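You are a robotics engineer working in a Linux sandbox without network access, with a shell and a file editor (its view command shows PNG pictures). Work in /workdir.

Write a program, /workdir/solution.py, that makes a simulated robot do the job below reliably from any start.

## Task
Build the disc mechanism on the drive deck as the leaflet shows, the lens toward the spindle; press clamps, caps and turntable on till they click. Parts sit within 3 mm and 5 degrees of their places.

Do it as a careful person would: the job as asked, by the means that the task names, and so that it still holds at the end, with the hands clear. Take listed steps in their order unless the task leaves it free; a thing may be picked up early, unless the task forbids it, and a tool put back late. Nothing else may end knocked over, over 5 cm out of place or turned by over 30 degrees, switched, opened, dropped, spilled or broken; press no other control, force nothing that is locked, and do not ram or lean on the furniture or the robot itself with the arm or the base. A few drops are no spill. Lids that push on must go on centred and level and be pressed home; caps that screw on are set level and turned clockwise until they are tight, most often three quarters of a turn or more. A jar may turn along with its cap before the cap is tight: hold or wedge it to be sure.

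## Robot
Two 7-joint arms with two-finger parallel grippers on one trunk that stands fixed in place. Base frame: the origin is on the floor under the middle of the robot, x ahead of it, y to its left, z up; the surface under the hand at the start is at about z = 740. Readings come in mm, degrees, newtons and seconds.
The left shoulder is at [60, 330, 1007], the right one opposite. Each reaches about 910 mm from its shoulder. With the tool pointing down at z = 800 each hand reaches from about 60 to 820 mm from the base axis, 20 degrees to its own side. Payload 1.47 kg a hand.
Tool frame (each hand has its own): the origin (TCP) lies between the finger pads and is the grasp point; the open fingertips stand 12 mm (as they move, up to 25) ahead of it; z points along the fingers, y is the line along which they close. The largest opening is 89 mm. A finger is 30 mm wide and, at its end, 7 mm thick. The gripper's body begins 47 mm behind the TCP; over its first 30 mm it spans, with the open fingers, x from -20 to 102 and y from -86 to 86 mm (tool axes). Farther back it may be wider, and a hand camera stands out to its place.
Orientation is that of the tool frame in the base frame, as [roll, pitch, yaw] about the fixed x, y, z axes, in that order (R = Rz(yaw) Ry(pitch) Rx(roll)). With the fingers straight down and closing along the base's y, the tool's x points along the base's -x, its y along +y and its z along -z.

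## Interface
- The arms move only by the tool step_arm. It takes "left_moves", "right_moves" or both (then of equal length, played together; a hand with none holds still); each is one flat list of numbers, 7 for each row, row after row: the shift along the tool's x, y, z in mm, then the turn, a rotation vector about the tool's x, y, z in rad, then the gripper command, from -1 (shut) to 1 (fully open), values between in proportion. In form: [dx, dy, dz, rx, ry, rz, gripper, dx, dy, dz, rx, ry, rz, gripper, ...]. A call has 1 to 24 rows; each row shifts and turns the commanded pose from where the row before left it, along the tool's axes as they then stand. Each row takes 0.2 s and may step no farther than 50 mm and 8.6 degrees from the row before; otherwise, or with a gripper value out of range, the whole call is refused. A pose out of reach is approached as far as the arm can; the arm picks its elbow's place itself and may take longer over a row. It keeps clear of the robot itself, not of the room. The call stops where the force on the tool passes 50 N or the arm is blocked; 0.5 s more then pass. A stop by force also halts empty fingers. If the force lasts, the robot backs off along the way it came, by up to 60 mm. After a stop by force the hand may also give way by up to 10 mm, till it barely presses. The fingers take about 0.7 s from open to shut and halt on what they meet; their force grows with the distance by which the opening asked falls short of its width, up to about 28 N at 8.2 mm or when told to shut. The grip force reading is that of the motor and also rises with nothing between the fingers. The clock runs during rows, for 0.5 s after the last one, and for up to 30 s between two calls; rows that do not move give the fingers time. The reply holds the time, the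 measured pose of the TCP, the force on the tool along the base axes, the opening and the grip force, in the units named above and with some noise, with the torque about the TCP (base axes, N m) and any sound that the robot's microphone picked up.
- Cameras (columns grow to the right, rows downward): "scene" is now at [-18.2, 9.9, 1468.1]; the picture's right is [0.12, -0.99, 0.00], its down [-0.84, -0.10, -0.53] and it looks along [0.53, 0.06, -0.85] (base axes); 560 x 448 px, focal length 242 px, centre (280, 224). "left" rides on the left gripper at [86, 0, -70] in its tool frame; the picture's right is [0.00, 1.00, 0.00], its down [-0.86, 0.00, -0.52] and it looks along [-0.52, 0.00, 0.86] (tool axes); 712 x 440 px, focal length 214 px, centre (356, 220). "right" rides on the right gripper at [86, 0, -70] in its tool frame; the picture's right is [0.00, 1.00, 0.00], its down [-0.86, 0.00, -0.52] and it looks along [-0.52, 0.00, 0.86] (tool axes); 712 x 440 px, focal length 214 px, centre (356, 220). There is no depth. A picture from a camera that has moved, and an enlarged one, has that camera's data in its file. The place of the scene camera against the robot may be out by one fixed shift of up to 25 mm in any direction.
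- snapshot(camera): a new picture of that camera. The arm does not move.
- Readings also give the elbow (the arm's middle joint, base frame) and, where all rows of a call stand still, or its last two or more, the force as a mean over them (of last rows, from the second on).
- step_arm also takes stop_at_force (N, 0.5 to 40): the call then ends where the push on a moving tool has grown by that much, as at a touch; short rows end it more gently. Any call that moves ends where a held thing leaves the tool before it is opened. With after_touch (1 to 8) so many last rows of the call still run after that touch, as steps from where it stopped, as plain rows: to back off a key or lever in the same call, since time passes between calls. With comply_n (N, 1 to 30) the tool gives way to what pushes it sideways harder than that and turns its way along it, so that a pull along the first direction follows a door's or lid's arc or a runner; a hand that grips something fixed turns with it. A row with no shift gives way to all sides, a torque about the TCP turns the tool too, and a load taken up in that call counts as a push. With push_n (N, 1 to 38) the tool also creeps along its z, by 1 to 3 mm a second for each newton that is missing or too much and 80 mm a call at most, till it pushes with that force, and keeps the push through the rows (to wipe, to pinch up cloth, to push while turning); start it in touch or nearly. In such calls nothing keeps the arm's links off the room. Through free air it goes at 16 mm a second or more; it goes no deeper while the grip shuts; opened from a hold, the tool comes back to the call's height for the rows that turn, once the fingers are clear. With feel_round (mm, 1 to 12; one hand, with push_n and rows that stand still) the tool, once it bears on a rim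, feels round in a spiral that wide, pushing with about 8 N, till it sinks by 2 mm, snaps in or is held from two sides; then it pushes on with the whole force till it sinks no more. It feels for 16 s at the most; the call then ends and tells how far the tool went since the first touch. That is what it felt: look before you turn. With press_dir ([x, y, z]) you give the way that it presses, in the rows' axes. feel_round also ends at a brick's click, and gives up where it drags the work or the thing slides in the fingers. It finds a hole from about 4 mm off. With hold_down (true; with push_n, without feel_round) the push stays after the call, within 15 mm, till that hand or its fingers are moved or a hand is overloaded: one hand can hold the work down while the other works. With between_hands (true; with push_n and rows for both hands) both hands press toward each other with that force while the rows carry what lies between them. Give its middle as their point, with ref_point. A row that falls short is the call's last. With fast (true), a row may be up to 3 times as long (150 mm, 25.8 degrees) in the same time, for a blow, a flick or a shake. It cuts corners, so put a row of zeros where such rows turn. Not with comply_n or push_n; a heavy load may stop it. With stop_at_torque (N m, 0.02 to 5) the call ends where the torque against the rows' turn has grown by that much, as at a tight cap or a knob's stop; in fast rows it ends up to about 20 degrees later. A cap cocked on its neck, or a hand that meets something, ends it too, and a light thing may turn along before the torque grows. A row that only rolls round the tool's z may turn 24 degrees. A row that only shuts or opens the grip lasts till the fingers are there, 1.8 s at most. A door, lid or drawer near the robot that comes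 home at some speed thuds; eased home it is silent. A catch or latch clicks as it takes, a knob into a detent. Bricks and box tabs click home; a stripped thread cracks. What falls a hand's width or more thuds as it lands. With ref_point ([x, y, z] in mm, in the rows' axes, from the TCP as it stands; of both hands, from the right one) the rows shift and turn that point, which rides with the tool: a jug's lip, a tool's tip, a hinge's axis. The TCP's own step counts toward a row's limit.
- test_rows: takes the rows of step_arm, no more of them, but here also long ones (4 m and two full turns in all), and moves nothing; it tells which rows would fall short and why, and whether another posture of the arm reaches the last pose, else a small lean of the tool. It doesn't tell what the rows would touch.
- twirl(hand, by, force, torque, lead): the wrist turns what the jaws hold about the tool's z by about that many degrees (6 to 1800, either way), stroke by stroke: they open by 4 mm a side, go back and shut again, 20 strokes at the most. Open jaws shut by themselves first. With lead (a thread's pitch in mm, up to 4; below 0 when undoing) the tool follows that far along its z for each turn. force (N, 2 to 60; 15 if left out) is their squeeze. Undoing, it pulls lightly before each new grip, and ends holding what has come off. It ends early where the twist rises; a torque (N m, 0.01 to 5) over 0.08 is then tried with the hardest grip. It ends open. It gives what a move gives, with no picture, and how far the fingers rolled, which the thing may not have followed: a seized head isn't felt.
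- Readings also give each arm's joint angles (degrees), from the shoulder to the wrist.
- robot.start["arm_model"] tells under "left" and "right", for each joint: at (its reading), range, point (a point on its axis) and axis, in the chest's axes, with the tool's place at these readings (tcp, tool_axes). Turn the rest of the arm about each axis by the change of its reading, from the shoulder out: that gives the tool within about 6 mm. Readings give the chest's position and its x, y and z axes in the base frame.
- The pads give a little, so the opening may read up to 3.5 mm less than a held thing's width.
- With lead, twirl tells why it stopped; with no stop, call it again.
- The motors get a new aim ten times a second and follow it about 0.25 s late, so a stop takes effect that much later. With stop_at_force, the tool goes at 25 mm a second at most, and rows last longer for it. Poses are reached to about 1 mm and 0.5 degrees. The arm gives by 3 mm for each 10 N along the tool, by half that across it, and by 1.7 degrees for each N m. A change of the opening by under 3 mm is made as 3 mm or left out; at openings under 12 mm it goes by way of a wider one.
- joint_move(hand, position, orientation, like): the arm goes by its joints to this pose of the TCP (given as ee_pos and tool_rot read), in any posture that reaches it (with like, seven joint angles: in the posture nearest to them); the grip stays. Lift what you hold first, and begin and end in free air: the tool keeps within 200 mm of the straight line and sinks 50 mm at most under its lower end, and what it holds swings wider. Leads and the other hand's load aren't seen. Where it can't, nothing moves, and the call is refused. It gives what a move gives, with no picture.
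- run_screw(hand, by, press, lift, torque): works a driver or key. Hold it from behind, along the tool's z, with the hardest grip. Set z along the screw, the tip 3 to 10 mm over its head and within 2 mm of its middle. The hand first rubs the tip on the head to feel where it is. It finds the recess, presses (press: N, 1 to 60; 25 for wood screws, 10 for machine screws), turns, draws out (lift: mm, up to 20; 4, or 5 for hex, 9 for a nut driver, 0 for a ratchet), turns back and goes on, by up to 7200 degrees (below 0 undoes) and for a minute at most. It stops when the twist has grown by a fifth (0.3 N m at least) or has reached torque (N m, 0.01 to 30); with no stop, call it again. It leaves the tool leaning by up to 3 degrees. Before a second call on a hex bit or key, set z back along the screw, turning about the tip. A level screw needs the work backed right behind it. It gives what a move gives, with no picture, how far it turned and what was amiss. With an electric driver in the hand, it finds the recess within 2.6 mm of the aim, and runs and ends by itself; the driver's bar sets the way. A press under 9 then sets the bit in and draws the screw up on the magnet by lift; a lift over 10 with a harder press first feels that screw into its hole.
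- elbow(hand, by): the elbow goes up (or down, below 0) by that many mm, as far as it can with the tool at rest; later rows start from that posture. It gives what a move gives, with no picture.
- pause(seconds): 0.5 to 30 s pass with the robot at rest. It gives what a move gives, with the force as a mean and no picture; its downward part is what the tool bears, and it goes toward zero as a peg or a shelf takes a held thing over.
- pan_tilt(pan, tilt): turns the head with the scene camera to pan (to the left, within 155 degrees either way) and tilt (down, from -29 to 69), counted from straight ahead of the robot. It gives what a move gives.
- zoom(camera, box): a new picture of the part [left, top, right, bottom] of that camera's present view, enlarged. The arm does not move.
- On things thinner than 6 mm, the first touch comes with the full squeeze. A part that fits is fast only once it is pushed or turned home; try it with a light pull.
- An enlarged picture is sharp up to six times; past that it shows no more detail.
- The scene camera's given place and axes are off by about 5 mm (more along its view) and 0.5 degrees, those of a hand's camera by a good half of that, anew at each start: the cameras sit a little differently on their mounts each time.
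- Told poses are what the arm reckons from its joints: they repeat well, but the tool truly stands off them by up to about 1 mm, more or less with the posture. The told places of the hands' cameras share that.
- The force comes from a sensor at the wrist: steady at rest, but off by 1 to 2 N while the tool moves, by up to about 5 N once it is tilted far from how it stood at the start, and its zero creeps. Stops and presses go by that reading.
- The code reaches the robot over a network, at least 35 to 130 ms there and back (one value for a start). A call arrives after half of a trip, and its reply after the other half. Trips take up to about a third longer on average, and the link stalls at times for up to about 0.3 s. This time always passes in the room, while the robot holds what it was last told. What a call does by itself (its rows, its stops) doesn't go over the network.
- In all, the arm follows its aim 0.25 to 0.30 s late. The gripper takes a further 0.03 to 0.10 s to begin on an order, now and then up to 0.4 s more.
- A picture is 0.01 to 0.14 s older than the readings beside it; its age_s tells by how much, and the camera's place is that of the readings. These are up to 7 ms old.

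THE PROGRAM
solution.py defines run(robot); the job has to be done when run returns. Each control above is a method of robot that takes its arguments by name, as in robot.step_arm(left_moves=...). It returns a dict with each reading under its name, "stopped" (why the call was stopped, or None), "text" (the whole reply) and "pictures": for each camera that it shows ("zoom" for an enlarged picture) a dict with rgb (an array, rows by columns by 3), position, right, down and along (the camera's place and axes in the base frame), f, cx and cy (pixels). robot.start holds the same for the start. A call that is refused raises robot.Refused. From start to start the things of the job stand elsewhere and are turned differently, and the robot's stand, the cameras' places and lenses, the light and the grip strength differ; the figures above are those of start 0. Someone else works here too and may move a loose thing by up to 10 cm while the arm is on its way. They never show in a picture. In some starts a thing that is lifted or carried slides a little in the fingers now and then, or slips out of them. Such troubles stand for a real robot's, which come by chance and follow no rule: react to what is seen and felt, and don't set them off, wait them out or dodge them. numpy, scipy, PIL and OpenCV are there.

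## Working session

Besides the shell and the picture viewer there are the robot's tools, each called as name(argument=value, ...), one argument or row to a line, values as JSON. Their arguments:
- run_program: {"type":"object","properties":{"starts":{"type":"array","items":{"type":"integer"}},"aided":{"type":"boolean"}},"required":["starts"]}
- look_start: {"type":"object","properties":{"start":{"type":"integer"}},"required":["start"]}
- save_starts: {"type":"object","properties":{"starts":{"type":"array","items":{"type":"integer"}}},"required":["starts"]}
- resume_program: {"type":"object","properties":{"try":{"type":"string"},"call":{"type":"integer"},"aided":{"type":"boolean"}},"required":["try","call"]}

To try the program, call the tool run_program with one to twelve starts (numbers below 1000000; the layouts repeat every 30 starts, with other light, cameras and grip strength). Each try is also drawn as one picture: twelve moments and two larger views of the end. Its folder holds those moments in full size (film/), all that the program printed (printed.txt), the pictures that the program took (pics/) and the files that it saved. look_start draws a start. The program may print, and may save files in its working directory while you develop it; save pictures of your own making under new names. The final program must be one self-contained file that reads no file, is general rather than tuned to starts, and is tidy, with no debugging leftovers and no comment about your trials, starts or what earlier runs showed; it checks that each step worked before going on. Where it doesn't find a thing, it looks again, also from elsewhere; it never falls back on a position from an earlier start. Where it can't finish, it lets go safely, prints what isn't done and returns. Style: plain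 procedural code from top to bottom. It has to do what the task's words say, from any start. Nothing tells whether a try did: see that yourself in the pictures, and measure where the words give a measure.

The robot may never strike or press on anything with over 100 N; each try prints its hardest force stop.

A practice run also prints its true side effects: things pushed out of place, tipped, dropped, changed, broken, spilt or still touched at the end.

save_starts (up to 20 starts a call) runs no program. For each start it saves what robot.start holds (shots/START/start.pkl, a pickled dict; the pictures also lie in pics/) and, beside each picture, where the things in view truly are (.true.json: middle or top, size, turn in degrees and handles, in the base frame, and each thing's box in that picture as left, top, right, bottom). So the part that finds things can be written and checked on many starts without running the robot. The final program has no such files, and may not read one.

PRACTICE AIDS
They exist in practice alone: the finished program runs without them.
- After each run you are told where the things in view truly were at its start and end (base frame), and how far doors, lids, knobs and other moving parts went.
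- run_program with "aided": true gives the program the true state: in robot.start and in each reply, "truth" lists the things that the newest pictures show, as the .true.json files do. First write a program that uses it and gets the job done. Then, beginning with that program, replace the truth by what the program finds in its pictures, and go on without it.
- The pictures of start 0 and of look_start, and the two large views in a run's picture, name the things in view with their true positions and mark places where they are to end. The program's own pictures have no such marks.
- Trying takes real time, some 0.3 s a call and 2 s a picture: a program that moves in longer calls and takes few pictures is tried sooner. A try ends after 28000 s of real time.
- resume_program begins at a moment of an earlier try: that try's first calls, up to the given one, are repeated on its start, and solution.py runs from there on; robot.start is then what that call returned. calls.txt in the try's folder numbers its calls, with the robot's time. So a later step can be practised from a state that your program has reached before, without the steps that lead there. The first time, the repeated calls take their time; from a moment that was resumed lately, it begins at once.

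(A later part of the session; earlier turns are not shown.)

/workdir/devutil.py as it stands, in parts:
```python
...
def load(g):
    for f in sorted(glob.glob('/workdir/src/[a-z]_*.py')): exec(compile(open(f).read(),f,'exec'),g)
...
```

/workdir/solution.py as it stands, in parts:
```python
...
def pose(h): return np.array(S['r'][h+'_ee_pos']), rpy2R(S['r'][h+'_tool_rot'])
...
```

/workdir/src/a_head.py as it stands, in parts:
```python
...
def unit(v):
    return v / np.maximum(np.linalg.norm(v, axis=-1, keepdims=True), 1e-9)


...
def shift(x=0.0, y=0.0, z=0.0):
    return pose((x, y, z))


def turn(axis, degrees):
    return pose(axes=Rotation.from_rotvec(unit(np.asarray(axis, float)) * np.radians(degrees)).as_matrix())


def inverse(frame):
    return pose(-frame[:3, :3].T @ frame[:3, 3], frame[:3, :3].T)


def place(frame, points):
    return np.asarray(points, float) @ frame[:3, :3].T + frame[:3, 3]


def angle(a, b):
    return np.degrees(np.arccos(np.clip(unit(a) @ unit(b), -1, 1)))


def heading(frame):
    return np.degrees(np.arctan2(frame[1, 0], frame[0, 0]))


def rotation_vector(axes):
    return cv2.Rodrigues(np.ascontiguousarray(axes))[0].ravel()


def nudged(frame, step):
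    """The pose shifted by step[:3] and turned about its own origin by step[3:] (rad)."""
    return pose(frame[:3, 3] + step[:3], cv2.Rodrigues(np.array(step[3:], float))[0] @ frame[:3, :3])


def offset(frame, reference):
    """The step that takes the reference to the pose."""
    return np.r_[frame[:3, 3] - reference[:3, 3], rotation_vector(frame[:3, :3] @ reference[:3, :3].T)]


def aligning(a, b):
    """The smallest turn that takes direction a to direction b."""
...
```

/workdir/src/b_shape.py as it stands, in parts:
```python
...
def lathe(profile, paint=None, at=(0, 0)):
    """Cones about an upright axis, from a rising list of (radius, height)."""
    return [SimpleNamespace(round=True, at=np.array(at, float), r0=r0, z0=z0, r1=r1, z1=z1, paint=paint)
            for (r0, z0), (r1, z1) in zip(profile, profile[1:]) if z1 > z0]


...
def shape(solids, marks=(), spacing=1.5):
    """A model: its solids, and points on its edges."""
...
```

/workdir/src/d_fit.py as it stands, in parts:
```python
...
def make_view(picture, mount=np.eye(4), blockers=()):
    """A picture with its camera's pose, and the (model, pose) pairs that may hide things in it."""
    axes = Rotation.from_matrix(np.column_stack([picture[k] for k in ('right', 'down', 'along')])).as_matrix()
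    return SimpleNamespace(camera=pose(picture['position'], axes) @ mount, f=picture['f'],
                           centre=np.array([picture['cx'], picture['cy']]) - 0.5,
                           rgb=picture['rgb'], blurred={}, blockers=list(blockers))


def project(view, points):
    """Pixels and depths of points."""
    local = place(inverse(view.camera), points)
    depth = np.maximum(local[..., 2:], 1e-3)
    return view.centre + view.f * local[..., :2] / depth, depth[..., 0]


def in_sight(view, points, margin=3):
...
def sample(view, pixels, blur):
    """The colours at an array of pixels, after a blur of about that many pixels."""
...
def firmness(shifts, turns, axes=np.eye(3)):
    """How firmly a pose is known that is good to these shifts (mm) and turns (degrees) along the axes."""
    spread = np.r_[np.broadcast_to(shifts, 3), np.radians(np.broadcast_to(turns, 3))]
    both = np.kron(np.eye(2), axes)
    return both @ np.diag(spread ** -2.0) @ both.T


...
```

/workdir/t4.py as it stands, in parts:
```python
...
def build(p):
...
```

View /workdir/v/a.png

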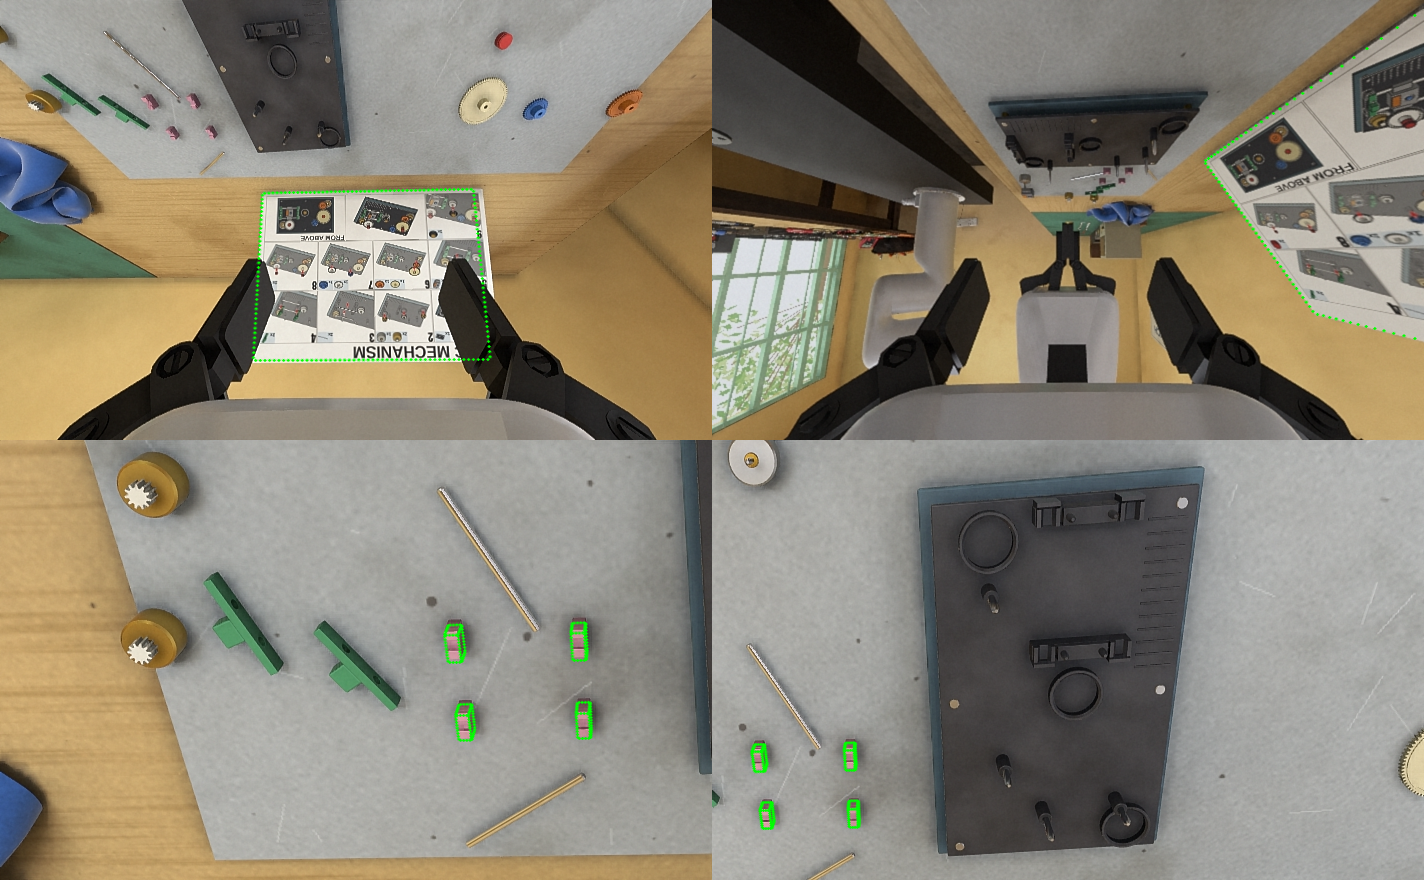

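```bash
cd /workdir
cat > src/c_models.py <<'EOF'
# ---------------------------------------------------------------- the things of the job

PINS = {'cream gear': (-72.0, 6.8, 58), 'orange gear': (-68.5, -37.7, 52),
        'white gear': (62.0, 38.0, 58), 'blue gear': (-38.0, 30.8, 52)}
SPINDLE_RING, MOTOR_RINGS = (2.0, -10.0), ((-88.0, -45.0), (86.8, 38.0))
SADDLES_X, RAILS_Y = (30.0, 98.0), (10.0, -30.0)


def deck_shape():
    solids = box(-111.7, 111.7, -71.7, 71.7, 0, 8) + box(-105.6, 105.6, -65.7, 65.7, 17.5, 19.9)
    marks = []
    for at in ((98, -58), (0, -58), (0, 58), (-98, 58)):
        solids += lathe([(2.7, 20), (2.7, 20.7)], at=at)
    for x, y, top in PINS.values():
        solids += lathe([(4, 20), (4, 35.1), (2, 35.1), (2, top - 3.8), (0.8, top)], at=(x, y))
    for at in (SPINDLE_RING, *MOTOR_RINGS):
        solids += lathe([(14.8, 20), (14.8, 25.9)], at=at)
        marks.append((*at, 25.9, 13.5))
    for x, outward in zip(SADDLES_X, (-1, 1)):
        solids += box(x - 3.9, x + 3.9, -35.9, 15.9, 20, 29.7) + box(x - 3.9, x + 3.9, -22.9, 2.9, 29.7, 34)
        for y in (0, -20):
            solids += lathe([(1.8, 34), (1.8, 39.4), (0.7, 42)], at=(x, y))
        for y in RAILS_Y:
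            solids += box(x - 4, x + 4, y + 3.6, y + 5.5, 29.7, 33.9) + box(x - 4, x + 4, y - 3.6, y - 5.5, 29.7, 33.9)
            solids += box(x + 5.2 * outward, x + 7 * outward, y - 5.6, y + 5.6, 29.7, 33.9)
    return shape(solids, marks, 2.0)


def gear_shape(radius, paint):
    solids = lathe([(radius - 0.9, 0), (radius - 0.9, 4), (6.5, 4), (6.5, 14.6)], paint)
    return shape(solids, [(0, 0, 14.6, 2.2), (0, 0, 4, radius + 0.7), (0, 0, 4, radius - 3.4)], 1.2)


MOTOR_BODY = [(12, 0), (12, 13), (11, 14)]
SHAPES = {
    'gear motor': shape(lathe(MOTOR_BODY, 'gold') + lathe([(3.6, 14), (3.6, 22)], 'steel'), [(0, 0, 22, 5.2)], 1.2),
    'spindle motor': shape(lathe(MOTOR_BODY, 'steel') + lathe([(3.4, 14), (3.4, 15.3)], 'gold')
                           + lathe([(1.5, 15.3), (1.5, 22.4), (0.6, 25)], 'steel'), (), 1.2),
    'rail': shape(lathe([(2, -37.5), (2, 37.5)], 'steel'), (), 1.2),
    'clamp': shape(box(-4.5, 4.5, -25, 25, 0, 4, 'green') + box(-4, 4, -6, 6, 4, 14, 'green'),
                   [(0, 10, 0, 2.2), (0, -10, 0, 2.2), (0, 10, 4, 2.2), (0, -10, 4, 2.2)], 1.2),
    'pickup': shape(box(-14, 14, -14.3, 14.3, 0, 17.8, 'steel') + box(-10.8, 10.8, -25.7, 25.7, 6.2, 9.2, 'steel')
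                    + box(3.7, 12.8, -10.8, 10.8, 17.8, 18.1, 'orange')
                    + lathe([(5.2, 17.8), (5.2, 18.5)], 'black', (-5.2, 0))
                    + lathe([(3.2, 18.5), (3.2, 19)], 'blue', (-5.2, 0)), (), 1.5),
    'cream gear': gear_shape(28, 'cream'),
    'orange gear': gear_shape(16, 'orange'),
    'white gear': gear_shape(20, 'white'),
    'blue gear': gear_shape(13, 'blue'),
    'cap': shape(lathe([(6.5, 0), (6.5, 11), (5.6, 12)], 'red'), [(0, 0, 8.5, 6.5)], 0.9),
    'turntable': shape(lathe([(14, 0), (14, 1.5), (6.9, 1.5), (6.9, 11.6)], 'black')
                       + lathe([(7.3, 11.6), (7.3, 12), (5.4, 14)], 'gold'), (), 1.2),
}
DECK = deck_shape()
MAT = shape(box(-160, 160, -380, 380, -8, 0), (), 8)
STANDS = shape([s for x in (30.5, 71.5) for y in (-182, -238) for s in box(x - 7, x + 7, y - 3, y + 3, 0, 13)])
LEAFLET = shape(box(0, 3, -210, 210, 0, 297), (), 8)
LEAFLET_LEAN = 30


def tip_ahead(gap):
    """How far the fingertips stand ahead of the TCP at this opening."""
    return 24.75 - 53 + np.sqrt(53 ** 2 - ((gap - 19) / 2) ** 2)


def finger_solids(gap):
    tip, solids = tip_ahead(gap), []
    for side in (-1, 1):
        inner = side * gap / 2
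        solids += box(-15, 15, inner, inner + side * 7, tip - 40, tip)
        solids += box(-8, 8, inner + side * 7, inner + side * 12.5, tip - 40, tip - 7)
        solids += box(-14, 14, inner + side * 3, inner + side * 24, -50, tip - 36)
        solids += box(-7, 7, inner + side * 24, side * (0.35 * gap + 55), -75, tip - 52)
    return solids


HAND_BODY = (box(-27, 27, -53, 53, -100, -46) + box(-38, 38, -56, 53, -250, -100) + box(-58, -27, -17, 17, -123, -79))
HAND_CAMERA = box(74, 100, -16, 16, -100, -63) + box(100, 111, -16, 16, -95, -72) + box(30, 80, -7, 7, -128, -88)


EOF
cat > src/e_move.py <<'EOF'
# ---------------------------------------------------------------- the arms

HANDS = ('left', 'right')
SIDE = {'left': 1, 'right': -1}
DOWN = turn(Y, 180)  # fingers straight down, camera toward the robot
FULL_GAP = 89.2


def arm_chain(hand, joints):
    """The tool's pose at these joint angles (rad), with a point on each joint's axis and the axis."""
    arm = cell.arms[hand]
    chain, points, axes = arm.chest, [], []
    for point, axis, change in zip(arm.points, arm.axes, joints - arm.joints):
        points.append(place(chain, point))
        axes.append(chain[:3, :3] @ axis)
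        about = cv2.Rodrigues(axis * change)[0]
        chain = chain @ pose(point - about @ point, about)
    return chain @ arm.tool, np.array(points), np.array(axes)


def bearing(hand, position):
    """The direction from the shoulder to a place, counted from straight ahead."""
    away = position - place(cell.arms[hand].chest, cell.arms[hand].points[0])
    return np.degrees(np.arctan2(away[1], away[0]))


def posture(hand, tool):
    """Joint angles (degrees) with the elbow up that reach the pose well inside their ranges, or None."""
    upright = aligning(tool[:3, 2], -Z) @ tool
    toward = bearing(hand, place(tool, [0, 0, -250]))
    roll = SIDE[hand] * (heading(upright) - toward)
    joints = np.radians([-SIDE[hand] * toward, 20, 0, 105, 0, 55, (roll + 180) % 360 - 180])
    for _ in range(30):
        reached, points, axes = arm_chain(hand, joints)
        error = np.r_[offset(tool, reached) * [1, 1, 1, 300, 300, 300], -100 * joints[2]]
        if np.abs(error).max() < 0.5:
            joints = (np.degrees(joints) + 180) % 360 - 180
            inside = 20 < joints[3] < 165 and abs(joints[4]) < 110 and -60 < joints[5] < 150 and abs(joints[6]) < 150
            return joints if inside else None
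        slope = np.r_[np.cross(axes, reached[:3, 3] - points).T, 300 * axes.T, 100 * np.eye(7)[2:3]]
        step = np.linalg.solve(slope.T @ slope + 100 * np.eye(7), slope.T @ error)
        joints = joints + step * min(1, 0.5 / np.abs(step).max())
    return None


def tool_pose(hand):
    axes = Rotation.from_euler('xyz', cell.reading[hand + '_tool_rot'], degrees=True).as_matrix()
    return pose(cell.reading[hand + '_ee_pos'], axes)


def finger_gap(hand):
    return cell.reading[hand + '_finger_gap']


def waypoints(start, goal, roll_near=0.0, step=45.0):
    """Poses a row apart from the start to the goal; the tool rolls the way round that is nearest to roll_near."""
    relative = inverse(start) @ goal
    swing = aligning(Z, relative[:3, 2])
    roll = heading(inverse(swing) @ relative)
    roll += 360 * round((roll_near - roll) / 360)
    lean = rotation_vector(swing[:3, :3])
    travel = goal[:3, 3] - start[:3, 3]
    count = max(1, int(np.ceil(max(np.linalg.norm(travel) / step, np.hypot(roll, angle(Z, relative[:3, 2])) / 7.5))))
    return [pose(start[:3, 3] + t * travel, start[:3, :3] @ cv2.Rodrigues(t * lean)[0]) @ turn(Z, t * roll)
            for t in np.arange(1, count + 1) / count]


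def rows_through(hand, poses):
    arm, rows = cell.arms[hand], []
    for before, after in zip([arm.aim] + poses, poses):
        relative = inverse(before) @ after
        rows += [*relative[:3, 3], *rotation_vector(relative[:3, :3]), 2 * arm.opening / FULL_GAP - 1]
    return {hand + '_moves': [float(value) for value in rows]}


def play(hand, poses, **options):
    """Take the tool through the poses. Tells whether it ran to the end without a stop."""
    arm = cell.arms[hand]
    for first in range(0, len(poses), 24):
        piece = poses[first:first + 24]
        cell.reading = cell.robot.step_arm(**rows_through(hand, piece), **options)
        cell.clicked |= 'click' in cell.reading['text']
        arm.aim = piece[-1]
        behind = offset(tool_pose(hand), arm.aim)
        if cell.reading['stopped'] or np.linalg.norm(behind[:3]) > 3 or np.linalg.norm(behind[3:]) > 0.03:
            arm.aim = tool_pose(hand)
            return False
    return True


def move(hand, goal, step=45.0, **options):
    """A short straight move."""
    return play(hand, waypoints(cell.arms[hand].aim, goal, step=step), **options)


def set_opening(hand, gap):
    cell.arms[hand].opening = float(np.clip(gap, 0, FULL_GAP))
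    play(hand, [cell.arms[hand].aim] * 2)


def take_posture(hand, goal):
    """Go by the joints to the pose, into the posture with the elbow up. Tells whether it got there."""
    joints = posture(hand, goal)
    if joints is None:
        return False
    orientation = Rotation.from_matrix(goal[:3, :3]).as_euler('xyz', degrees=True)
    try:
        cell.reading = cell.robot.joint_move(hand=hand, position=goal[:3, 3].tolist(),
                                             orientation=orientation.tolist(), like=joints.tolist())
    except cell.robot.Refused:
        return False
    arrived = np.linalg.norm(tool_pose(hand)[:3, 3] - goal[:3, 3]) < 3
    cell.arms[hand].aim = goal if arrived else tool_pose(hand)
    return arrived


# ---------------------------------------------------------------- keeping clear

def surface_points(solids, spacing):
    """Points all over the faces of boxes."""
    found = []
    for s in solids:
        ticks = [np.linspace(a, b, int(np.ceil((b - a) / spacing)) + 1) for a, b in zip(s.low, s.high)]
        grid = np.stack(np.meshgrid(*ticks), -1).reshape(-1, 3)
        found.append(grid[((grid == s.low) | (grid == s.high)).any(1)])
    return np.vstack(found)


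BODY_POINTS = surface_points(HAND_BODY + HAND_CAMERA, 12)


def finger_points(gap):
    """Points on the fingers, closer together toward the tips, whose corners are rounded."""
    solids = finger_solids(gap)
    points = np.vstack([surface_points(solids[0:2] + solids[4:6], 3.5), surface_points(solids[2:4] + solids[6:8], 8)])
    corner = (np.abs(points[:, 0]) == 15) & (points[:, 2] == tip_ahead(gap))
    points[corner] -= np.sign(points[corner]) * [0.9, 0, 0.9]
    return points


def distances(model, frame, points):
    """How far each point lies outside the model; below 0 inside."""
    local = place(inverse(frame), points)[:, None, :]
    beyond = np.maximum(model.boxes[:, 0] - local, local - model.boxes[:, 1])
    cones = model.cones
    radial = np.linalg.norm(local[..., :2] - cones[:, :2], axis=2) - np.maximum(cones[:, 2], cones[:, 4])
    axial = np.maximum(cones[:, 3] - local[..., 2], local[..., 2] - cones[:, 5])
    beyond = np.concatenate([beyond, np.stack([radial, axial, np.full_like(axial, -1e3)], 2)], 1)
    return (np.linalg.norm(np.maximum(beyond, 0), axis=2) + np.minimum(beyond.max(2), 0)).min(1)


def things(but=None):
    """The (model, pose) of everything known to stand on the table, the mat aside."""
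    fixed = [(DECK, cell.deck), (STANDS, cell.mat), (LEAFLET, cell.leaflet)]
    parts = [(SHAPES[part.kind], part.frame) for part in cell.parts if part is not but and part.frame is not None]
    return [(model, frame) for model, frame in fixed if frame is not None] + parts


def room_for(points, obstacles, enough=20.0):
    """The least distance from the points to the obstacles, counted up to enough."""
    least = enough
    for model, frame in obstacles:
        local = place(inverse(frame), points)
        low, high = model.edges[:, :3].min(0) - least - 1, model.edges[:, :3].max(0) + least + 1
        near = points[((local > low) & (local < high)).all(1)]
        if len(near):
            least = min(least, distances(model, frame, near).min())
    return least


def over_ground(points):
    """The least height of the points over the table and the mat."""
    return min(points[:, 2].min() - TABLE_Z, room_for(points, [(MAT, cell.mat)], 100))


def ground_z(position):
    on_mat = (np.abs(place(inverse(cell.mat), position)[:2]) < (160, 380)).all()
    return MAT_Z if on_mat else TABLE_Z


def within_reach(hand, tool, but=None):
    """Whether the arm reaches the pose with its wrist and the hand's body clear of everything."""
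    body, obstacles = place(tool, BODY_POINTS), things(but)
    beside = place(inverse(cell.mat), body)[:, 1]
    if over_ground(body) < 8 or room_for(body, obstacles, 8) < 6 or beside.max() > 580 or beside.min() < -600:
        return False
    joints = posture(hand, tool)
    if joints is None:
        return False
    points = arm_chain(hand, np.radians(joints))[1]
    forearm = np.linspace(points[5], points[3], 6)
    return over_ground(forearm) > 75 and room_for(forearm, obstacles, 75) > 70


def travel(hand, goal, but=None):
    """Go up clear of everything, across, and down to the goal. Tells whether the tool got there."""
    arm = cell.arms[hand]
    joints = posture(hand, goal)
    if joints is None:
        return False
    points = np.vstack([BODY_POINTS, finger_points(finger_gap(hand))[::5]])
    if arm.holds:
        points = np.vstack([points, place(arm.grip, SHAPES[arm.holds.kind].edges[::3, :3])])
    obstacles = things(but or arm.holds)
    roll = (-SIDE[hand] * (joints[6] - cell.reading[hand + '_joint angles'][6])
            - bearing(hand, goal[:3, 3]) + bearing(hand, arm.aim[:3, 3]))
    for floor in MAT_Z + np.array([40, 58, 76, 110, 150, 200]):
        ends = [shift(z=max(0, floor - place(end, points)[:, 2].min())) @ end for end in (arm.aim, goal)]
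        across = waypoints(*ends, roll, 15)
        if all(over_ground(p) > 25 and room_for(p, obstacles, 12) > 11 for p in (place(w, points) for w in across)):
            break
    path = waypoints(arm.aim, ends[0]) + [ends[0]] + waypoints(*ends, roll) + [ends[1]] + waypoints(ends[1], goal, step=25)
    if play(hand, path):
        return True
    high = shift(z=max(0, 960 - goal[2, 3])) @ goal
    move(hand, shift(z=max(0, 960 - arm.aim[2, 3])) @ arm.aim)
    return take_posture(hand, high) and move(hand, goal)


def rest_pose(hand):
    return shift(330, SIDE[hand] * 370, 1030) @ turn(Z, -90 * SIDE[hand]) @ DOWN


def use(hand):
    """Get the other hand out of this one's way."""
    other = HANDS[1 - HANDS.index(hand)]
    if np.linalg.norm(cell.arms[other].aim[:3, 3] - rest_pose(other)[:3, 3]) > 10:
        travel(other, rest_pose(other))


EOF
cat > src/f_look.py <<'EOF'
# ---------------------------------------------------------------- looking

HAND_EYE = pose((86, 0, -70), np.array([[0, 1, 0], [-0.856, 0, -0.517], [-0.517, 0, 0.856]]).T)
PICTURE, FOCAL = np.array([712, 440]), 214


def hand_view(hand, picture):
    arm = cell.arms[hand]
    own = shape(finger_solids(finger_gap(hand) - 1) + HAND_BODY[:2], (), 20)
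    view = make_view(picture, arm.mount, [(own, tool_pose(hand))])
    view.hand, view.tool = hand, tool_pose(hand)
    return view


def look(hand, point, reach):
    """An enlarged picture of what lies within reach mm of the point."""
    local = place(inverse(tool_pose(hand) @ HAND_EYE), point)
    depth = max(local[2], 20)
    half = np.clip(reach * FOCAL * np.linalg.norm(local) / depth ** 2, 37, 219) * PICTURE / PICTURE[1]
    centre = np.clip(PICTURE / 2 + FOCAL * local[:2] / depth, half, PICTURE - half)
    corners = [int(round(value)) for value in (*(centre - half), *(centre + half))]
    return hand_view(hand, cell.robot.zoom(camera=hand, box=corners)['pictures']['zoom'])


def hold_still():
    cell.reading = cell.robot.pause(seconds=0.5)


def from_above(view, point, reach, scale):
    """The view as if the camera looked straight down: a square round the point, with scale pixels a mm."""
    half = int(reach * scale)
    eye = view.camera[:3, 3]
    level = SimpleNamespace(camera=pose(eye, np.diag([1.0, -1, -1])), f=scale * (eye[2] - point[2]), blurred={},
                            centre=half - scale * (point - eye)[:2] * [1, -1], blockers=[], hand=view.hand)
    ticks = np.arange(-half, half + 1) / scale
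    ground = point + np.stack(np.meshgrid(ticks, -ticks, [0]), -1)[:, :, 0]
    level.rgb = sample(view, project(view, ground)[0], 0.4 * view.f / np.linalg.norm(point - eye) / scale)
    coarse = ground[::4, ::4]
    seen = in_sight(view, coarse.reshape(-1, 3)).reshape(coarse.shape[:2])
    level.seen = np.kron(ndimage.minimum_filter(seen, 3), np.ones((4, 4)))[:len(ticks), :len(ticks)] > 0
    return level


def best_rectangle(views, test, centre, reach, size, headings, scale):
    """The level rectangle of this size, near the centre, that best marks off what passes the test."""
    evidence = 0
    for view in views:
        level = from_above(view, centre, reach + max(size) / 2, scale)
        ticks = (np.arange(len(level.rgb)) - len(level.rgb) // 2) / scale
        ground = centre + np.stack(np.meshgrid(ticks, -ticks, [0]), -1)[:, :, 0]
        evidence = evidence + (level.seen * test(level.rgb, ground)).astype(np.float32)
    half = int((np.hypot(*size) / 2 + 20) * scale)
    ticks = np.arange(-half, half + 1) / scale
    grid = np.stack(np.meshgrid(ticks, -ticks, [0]), -1)[:, :, 0]
    found = []
    for degrees in headings:
        outside = (np.abs(place(turn(Z, -degrees), grid)[..., :2]) - np.array(size) / 2).max(2)
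        kernel = np.where(outside < 0, 1, np.where(outside < 16, -1, 0)).astype(np.float32)
        score = cv2.filter2D(evidence, -1, kernel, borderType=cv2.BORDER_CONSTANT)
        found.append((score.max(), degrees, ground.reshape(-1, 3)[score.argmax()]))
    _, degrees, position = max(found, key=lambda entry: entry[0])
    return pose(position) @ turn(Z, degrees)


def greyish(rgb, brighter_than):
    return (np.ptp(rgb, axis=-1) < 0.27 * rgb.max(-1)) & (rgb.mean(-1) > brighter_than)


def lying_flat(frame, slack=30.0):
    """What is known of a thing that lies on the table at about this pose."""
    return frame, firmness((slack, slack, 0.02), (0.005, 0.005, 10))


def find_mat(views):
    """Find the mat, and take its grey as each camera's white."""
    frame = best_rectangle(views, lambda rgb, _: 2 * greyish(rgb, 80) - 1, np.array([500, 0, MAT_Z]), 260,
                           (320, 760), range(-30, 31), 0.25)
    top = shape(box(-160, 160, -380, 380, -0.2, 0), (), 8)
    cell.mat, support = fit(views, top, frame, (10, 8, 6, 4, 3, 2, 2), lying_flat(frame))
    points = place(cell.mat, surface_points(box(-140, 140, -360, 360, 0, 0.1), 10))
    for hand in HANDS:
        colours = np.vstack([sample(v, project(v, points[in_sight(v, points)])[0][None], 1)[0] for v in views if v.hand == hand])
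        cell.arms[hand].white = np.median(colours[greyish(colours, 80)], axis=0)
    return support > 0.3


def find_leaflet(views):
    def paper(rgb, ground):
        return (2 * greyish(rgb, 90) - 1) * (place(inverse(cell.mat), ground)[..., 0] > 166)
    foot = best_rectangle(views, paper, place(cell.mat, [220, 50, -3]), 130, (16, 420),
                          heading(cell.mat) + np.arange(-14, 15), 0.5) @ shift(x=-8)
    frame = foot @ turn(Y, LEAFLET_LEAN)
    cell.leaflet = fit(views, LEAFLET, frame, (6, 4, 3, 2), lying_flat(frame, 5))[0]


def find_deck(views):
    """Find the deck roughly; which way round it stands is left to a closer look."""
    def dark(rgb, ground):
        return (2 * (rgb.mean(-1) < 85) - 1) * (np.abs(place(inverse(cell.mat), ground)[..., 0]) < 190)
    frame = best_rectangle(views, dark, cell.mat[:3, 3] + 16 * Z, 260, (216, 136), range(0, 180, 3), 0.35)
    cell.deck = shift(z=-16) @ frame


def viewpoints(hand, point, height, back, but=None):
    """Reachable poses, from all sides, with the camera this high over the point and this far back from it."""
    poses = [pose(point) @ turn(Z, degrees) @ shift(86 - back, 0, height - 70) @ DOWN for degrees in range(0, 360, 30)]
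    return [tool for tool in poses if within_reach(hand, tool, but)]


def deck_in_views(views, frame, reaches=(1.5, 1, 0.7, 0.5, 0.3, 0.2, 0.15)):
    """The deck's pose as these views of one hand show it, and how well they bear it out."""
    covers = [(SHAPES[part.kind], part.frame) for part in cell.parts if part.frame is not None]
    views = [SimpleNamespace(**{**vars(view), 'blockers': view.blockers + covers}) for view in views]
    return fit(views, DECK, frame, reaches, (frame, firmness(4, 0.7)))


def refine_mount(hand):
    """Work out how the camera sits on the hand from all its sightings of the deck."""
    arm = cell.arms[hand]

    def misfit(values):
        mount = nudged(np.eye(4), values[:6])
        errors = [values[:6] / np.r_[[3.0] * 3, [0.006] * 3]]
        for camera, seen in arm.sightings:
            deck = nudged(cell.deck, np.r_[values[6:8], 0, 0, 0, values[8]])
            errors.append(offset(camera @ mount @ seen, deck) / np.r_[[0.4] * 3, [0.002] * 3])
        return np.concatenate(errors)

    values = least_squares(misfit, np.zeros(9), x_scale=np.r_[1, 1, 1, [0.003] * 3, 1, 1, 0.003], loss='soft_l1').x
    arm.mount = nudged(np.eye(4), values[:6])
    cell.deck = nudged(cell.deck, np.r_[values[6:8], 0, 0, 0, values[8]])


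def flat_on_mat(frame):
    return shift(*frame[:2, 3], MAT_Z) @ turn(Z, heading(frame))


def study_deck(hand):
    """Look at the deck from several sides, to place it exactly and to calibrate the hand's camera."""
    arm = cell.arms[hand]
    use(hand)
    middle = place(cell.deck, 20 * Z)
    stations = viewpoints(hand, middle, 190, 60)
    stations.sort(key=lambda tool: posture(hand, tool)[6])
    arm.sightings = []
    for index in sorted(set(np.linspace(0, len(stations) - 1, min(4, len(stations))).round().astype(int))):
        if not travel(hand, stations[index]):
            continue
        hold_still()
        views = [look(hand, place(cell.deck, [x, 0, 25]), 75) for x in (-55, 55)]
        guesses = [cell.deck] if arm.sightings else [cell.deck, cell.deck @ turn(Z, 180)]
        frame, support = max((deck_in_views(views, guess, (6, 4, 3, 2, 1.5, 1, 0.7, 0.5, 0.3, 0.2)) for guess in guesses),
                             key=lambda result: result[1])
        note('deck', hand, support, offset(frame, cell.deck))
        if support > 0.4:
            cell.deck = flat_on_mat(frame)
            arm.sightings.append((views[0].camera @ inverse(arm.mount), inverse(views[0].camera) @ frame))
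    if arm.sightings:
        refine_mount(hand)
    return len(arm.sightings) >= 2


EOF
cat > src/z_run.py <<'EOF'
def begin(robot):
    cell.robot, cell.reading, cell.clicked = robot, robot.start, False
    cell.mat = cell.deck = cell.leaflet = None
    cell.arms, cell.parts = {}, []
    chest = pose(robot.start['chest position'], np.array(robot.start['chest axes']).T)
    for hand in HANDS:
        model = robot.start['arm_model'][hand]
        cell.arms[hand] = SimpleNamespace(
            chest=chest, joints=np.radians(model['at']), points=np.array(model['point']), axes=unit(np.array(model['axis'])),
            tool=pose(model['tcp'], np.array(model['tool_axes']).T), aim=tool_pose(hand), opening=FULL_GAP,
            mount=np.eye(4), sightings=[], white=np.ones(3), holds=None, grip=None)


def get_bearings():
    views = [hand_view(hand, cell.robot.start['pictures'][hand]) for hand in HANDS]
    for hand in HANDS:
        note(hand, take_posture(hand, rest_pose(hand)), cell.reading[hand + '_joint angles'])
    hold_still()
    views += [hand_view(hand, cell.robot.snapshot(camera=hand)['pictures'][hand]) for hand in HANDS]
    keep('overview', views)
    note('mat', find_mat(views))
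    find_leaflet(views)
    find_deck(views)
    for hand in HANDS:
        note(study_deck(hand), offset(cell.arms[hand].mount, np.eye(4)), cell.deck[:3, 3], heading(cell.deck), cell.arms[hand].white)


def run(robot):
    begin(robot)
    get_bearings()
    for y in np.arange(-375, 430, 133):
        hand = 'left' if place(cell.mat, [0, y, 0])[1] > 0 else 'right'
        use(hand)
        tool = cell.mat @ shift(-10, y, 0) @ turn(Z, -90 * SIDE[hand]) @ shift(50, 0, 220) @ DOWN
        note(y, hand, travel(hand, tool), cell.reading[hand + '_joint angles'], posture(hand, tool))
        hold_still()
        for x in (-145, -10, 125):
            keep('tile', [look(hand, place(cell.mat, [x, y, 0]), 105)], at=(x, y))
    keep('end', [])
EOF
cat > build.py <<'EOF'
"""build.py [dev|final]: concatenate src into solution.py. note()/keep() lines are dev-only."""
import glob,sys,re
mode=sys.argv[1] if len(sys.argv)>1 else 'dev'
s=''.join(open(f).read() for f in sorted(glob.glob('/workdir/src/[a-z]_*.py')))
if mode=='dev':
    s+=open('/workdir/src/devtail.py').read()
    for extra in sys.argv[2:]: s+='\n'+open(extra).read()
else:
    s=''.join(l for l in s.splitlines(True) if not re.match(r'\s*(note|keep)\(',l))
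open('/workdir/solution.py','w').write(s)
compile(s,'solution.py','exec')
EOF
cat > src/devtail.py <<'EOF'


import pickle as _pk, time as _tm, copy as _cp, os as _os
_T0 = _tm.time(); _N = [0]
def _fmt(a):
    if isinstance(a, (float, np.floating)): return '%.2f' % a
    if isinstance(a, np.ndarray) and a.shape == (4, 4): return 'pose(%s z%s h%.1f)' % (_fmt(a[:3, 3]), _fmt(a[:3, 2]), heading(a))
    if isinstance(a, np.ndarray) and a.shape == (6,): return '[%s | %s]' % (' '.join('%.2f' % v for v in a[:3]), ' '.join('%.2f' % v for v in np.degrees(a[3:])))
    if isinstance(a, (np.ndarray, list, tuple)): return '[' + ' '.join(_fmt(v) for v in a) + ']'
    return str(a)
def note(*args):
    with open('log.txt', 'a') as f: f.write('%4.0f/%4.0f ' % (_tm.time() - _T0, cell.reading['clock']) + ' '.join(_fmt(a) for a in args) + '\n')
def keep(tag, views, **extra):
    vs = [SimpleNamespace(**{**vars(v), 'blurred': {}, 'rgb': cv2.imencode('.jpg', v.rgb, [cv2.IMWRITE_JPEG_QUALITY, 96, cv2.IMWRITE_JPEG_SAMPLING_FACTOR, cv2.IMWRITE_JPEG_SAMPLING_FACTOR_444])[1]}) for v in views]
    state = {k: v for k, v in vars(cell).items() if k not in ('robot', 'reading')}
    state['reading'] = {k: v for k, v in cell.reading.items() if k != 'pictures'}
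    _N[0] += 1
    _os.makedirs('keep', exist_ok=True)
    _pk.dump(dict(tag=tag, views=vs, state=state, **extra), open('keep/%03d_%s.pkl' % (_N[0], tag), 'wb'))
    if tag not in ('tile',): note('   (keep %d %s)' % (_N[0], tag))
EOF
cat >> devutil.py <<'EOF'
def note(*a): pass
def keep(*a,**k): pass
def restore(f):
    d=pickle.load(open(f,'rb'))
    for v in d['views']: v.rgb=cv2.imdecode(v.rgb,1)
    vars(cell).update(d['state']); return d
def rundir(n): return glob.glob('/workdir/runs/%03d_*'%n)[0]
def kept(n,i): return restore(glob.glob(rundir(n)+'/keep/%03d_*'%i)[0])
EOF
python3 build.py dev; df -h /workdir | tail -1
```

```text
/dev/vda        252G  1.7G   80G   3% /
```

run_program(
  starts=[0,2],
)

```text
start 0: the program ran to its end; ended at 100 s after 76 calls; force stops 0; side effects: none; picture: runs/008_start0/film.png
truly, at the start (base frame, mm): drive deck middle [452.0, -7.0, 777.0], turned -176.0 degrees; silver spindle motor middle [332.0, -168.0, 760.0], turned 139.0 degrees; gold gear motor middle [425.0, -299.0, 759.0], turned -1.0 degrees; gold gear motor middle [495.0, -317.0, 759.0], turned -176.0 degrees; large cream gear middle [499.0, 245.0, 755.0], turned -89.0 degrees; white gear middle [354.0, 262.0, 755.0], turned -66.0 degrees; orange gear middle [502.0, 432.0, 755.0], turned 30.0 degrees; small blue gear middle [508.0, 321.0, 755.0], turned -22.0 degrees; steel guide rail middle [461.0, -164.0, 750.0], turned 29.0 degrees; steel guide rail middle [595.0, -158.0, 750.0], turned -55.0 degrees; laser pickup middle [320.0, -266.0, 757.0], turned -180.0 degrees; red gear cap middle [420.0, 493.0, 746.0], turned 26.0 degrees; red gear cap middle [436.0, 237.0, 754.0], turned 11.0 degrees; green rail clamp middle [514.0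, -233.0, 752.0], turned 129.0 degrees; green rail clamp middle [491.0, -281.0, 752.0], turned 117.0 degrees; black turntable middle [290.0, 327.0, 752.0], turned 64.0 degrees
truly, at the end (base frame, mm): drive deck middle [452.0, -7.0, 777.0], turned -176.0 degrees; silver spindle motor middle [332.0, -168.0, 760.0], turned 139.0 degrees; gold gear motor middle [425.0, -299.0, 759.0], turned -1.0 degrees; gold gear motor middle [495.0, -317.0, 759.0], turned -176.0 degrees; large cream gear middle [499.0, 245.0, 755.0], turned -89.0 degrees; white gear middle [354.0, 262.0, 755.0], turned -66.0 degrees; orange gear middle [502.0, 432.0, 755.0], turned 30.0 degrees; small blue gear middle [508.0, 321.0, 755.0], turned -22.0 degrees; steel guide rail middle [461.0, -164.0, 750.0], turned 29.0 degrees; steel guide rail middle [595.0, -158.0, 750.0], turned -55.0 degrees; laser pickup middle [320.0, -266.0, 757.0], turned -180.0 degrees; red gear cap middle [420.0, 493.0, 746.0], turned 26.0 degrees; red gear cap middle [436.0, 237.0, 754.0], turned 11.0 degrees; green rail clamp middle [514.0, -233.0, 752.0], turned 129.0 degrees; green rail clamp middle [491.0, -281.0, 752.0], turned 117.0 degrees; black turntable middle [290.0, 327.0, 752.0], turned 64.0 degrees

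start 2: the program ran to its end; ended at 99 s after 75 calls; force stops 0; side effects: none; picture: runs/008_start2/film.png
truly, at the start (base frame, mm): drive deck middle [577.0, 49.0, 777.0], turned 100.0 degrees; silver spindle motor middle [501.0, -205.0, 760.0], turned -129.0 degrees; gold gear motor middle [489.0, -380.0, 755.0], turned 143.0 degrees; gold gear motor middle [453.0, -254.0, 759.0], turned 21.0 degrees; large cream gear middle [463.0, 199.0, 755.0], turned 155.0 degrees; white gear middle [312.0, 36.0, 753.0], turned -161.0 degrees; orange gear middle [338.0, 370.0, 755.0], turned -142.0 degrees; small blue gear middle [311.0, 265.0, 755.0], turned -152.0 degrees; steel guide rail middle [526.0, -140.0, 750.0], turned 46.0 degrees; steel guide rail middle [655.0, -258.0, 750.0], turned 78.0 degrees; laser pickup middle [406.0, -189.0, 757.0], turned -70.0 degrees; red gear cap middle [502.0, 373.0, 754.0], turned -144.0 degrees; red gear cap middle [322.0, 184.0, 754.0], turned 156.0 degrees; green rail clamp middle [431.0, -326.0, 752.0], turned -98.0 degrees; green rail clamp middle [572.0, -295.0, 752.0], turned -6.0 degrees; black turntable middle [431.0, 397.0, 753.0], turned 51.0 degrees
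truly, at the end (base frame, mm): drive deck middle [577.0, 49.0, 777.0], turned 100.0 degrees; silver spindle motor middle [501.0, -205.0, 760.0], turned -129.0 degrees; gold gear motor middle [489.0, -380.0, 755.0], turned 143.0 degrees; gold gear motor middle [453.0, -254.0, 759.0], turned 21.0 degrees; large cream gear middle [463.0, 199.0, 755.0], turned 155.0 degrees; white gear middle [312.0, 36.0, 753.0], turned -161.0 degrees; orange gear middle [338.0, 370.0, 755.0], turned -142.0 degrees; small blue gear middle [311.0, 265.0, 755.0], turned -152.0 degrees; steel guide rail middle [526.0, -140.0, 750.0], turned 46.0 degrees; steel guide rail middle [655.0, -258.0, 750.0], turned 78.0 degrees; laser pickup middle [406.0, -189.0, 757.0], turned -70.0 degrees; red gear cap middle [502.0, 373.0, 754.0], turned -144.0 degrees; red gear cap middle [322.0, 184.0, 754.0], turned 156.0 degrees; green rail clamp middle [431.0, -326.0, 752.0], turned -98.0 degrees; green rail clamp middle [572.0, -295.0, 752.0], turned -6.0 degrees; black turntable middle [431.0, 397.0, 753.0], turned 51.0 degrees
```

```bash
cd /workdir; cat runs/008_start2/log.txt; grep -E "True|False" runs/008_start0/log.txt | head -6; ls -la --time-style=full-iso runs/008_start*/log.txt runs/008_start*/solution.py; du -sh runs/008_start2
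```

```text
   1/   2 left False [65.00 -50.40 -42.50 125.30 -32.00 92.00 -94.40]
   4/   8 right True [-9.80 -41.40 1.00 141.80 0.70 79.50 80.60]
   6/   9    (keep 1 overview)
   7/   9 mat True
  12/  15 deck left 0.27 [2.60 -5.25 3.63 | -0.94 0.52 0.71]
  16/  21 deck left 0.33 [7.04 -1.78 -4.74 | 0.27 -2.92 0.86]
  21/  27 deck left 0.28 [6.81 -1.50 -3.36 | -0.29 -2.86 1.12]
  25/  33 deck left 0.30 [4.73 -3.37 -0.96 | -0.78 0.38 0.45]
  25/  33 False [0.00 0.00 0.00 | 0.00 0.00 0.00] [568.24 58.44 748.00] 99.00 [183.86 169.48 154.61]
  33/  48 deck right 0.27 [3.76 -5.71 4.85 | 0.49 -3.02 0.95]
  37/  54 deck right 0.32 [3.72 -2.89 1.87 | -0.62 0.35 0.83]
  41/  60 deck right 0.38 [6.22 -4.81 -0.59 | -0.12 0.35 1.01]
  46/  67 deck right 0.19 [7.03 -1.56 -3.78 | 0.16 -3.28 0.15]
  46/  67 False [0.00 0.00 0.00 | 0.00 0.00 0.00] [568.24 58.44 748.00] 99.00 [155.89 160.61 155.39]
  48/  71 -375 right True [47.00 3.40 -45.00 113.80 2.70 63.80 79.70] [2.97 2.51 0.00 113.88 0.00 63.61 81.70]
  51/  75 -242 right True [54.00 2.60 -35.70 114.10 1.60 63.70 96.30] [18.82 2.34 0.00 114.09 0.00 63.57 97.55]
  54/  78 -109 right True [65.30 10.30 -34.10 106.00 6.20 65.50 107.90] [33.61 8.89 0.00 106.01 0.00 65.11 112.34]
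  59/  86 24 left True [97.70 36.20 -76.30 96.90 36.60 76.50 115.90] [38.89 14.21 -0.00 98.98 0.00 66.79 140.17]
  62/  90 157 left True [119.10 28.50 -101.80 119.20 29.80 69.90 105.80] [27.99 -3.54 0.00 120.81 0.01 62.72 129.27]
  65/  94 290 left True [127.30 33.20 -124.30 132.70 28.80 70.10 88.80] [12.28 -17.05 -0.00 134.30 0.01 62.74 113.56]
  68/  98 423 left True [122.80 32.70 -137.70 138.60 23.00 68.60 72.70] [-8.15 -23.49 -0.00 139.74 0.01 63.73 93.13]
  69/  99    (keep 23 end)
   1/   2 left True [-9.40 -41.30 0.50 141.60 0.60 79.70 80.70]
   4/   8 right True [-10.00 -41.50 1.20 141.70 0.80 79.70 80.80]
   6/   9 mat True
  25/  38 True [0.08 1.03 -0.82 | 0.04 0.22 0.12] [452.41 -6.82 748.00] -175.87 [140.94 139.49 136.23]
  44/  70 True [-0.58 1.22 2.38 | -0.11 0.08 0.06] [452.15 -7.14 748.00] -176.03 [187.12 188.09 184.79]
  46/  73 -375 right True [49.70 -17.10 -37.90 130.20 -11.60 64.00 107.60] [8.62 -13.22 0.00 130.73 -0.00 62.48 97.84]
-rw-r--r-- 1 agent agent  1732 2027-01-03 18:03:46.338282990 +0000 runs/008_start0/log.txt
-rw-r--r-- 1 agent agent 37726 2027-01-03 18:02:39.154045036 +0000 runs/008_start0/solution.py
-rw-r--r-- 1 agent agent  1715 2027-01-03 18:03:49.393171705 +0000 runs/008_start2/log.txt
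-rw-r--r-- 1 agent agent 37726 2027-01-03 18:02:39.208951296 +0000 runs/008_start2/solution.py
22M	runs/008_start2
```

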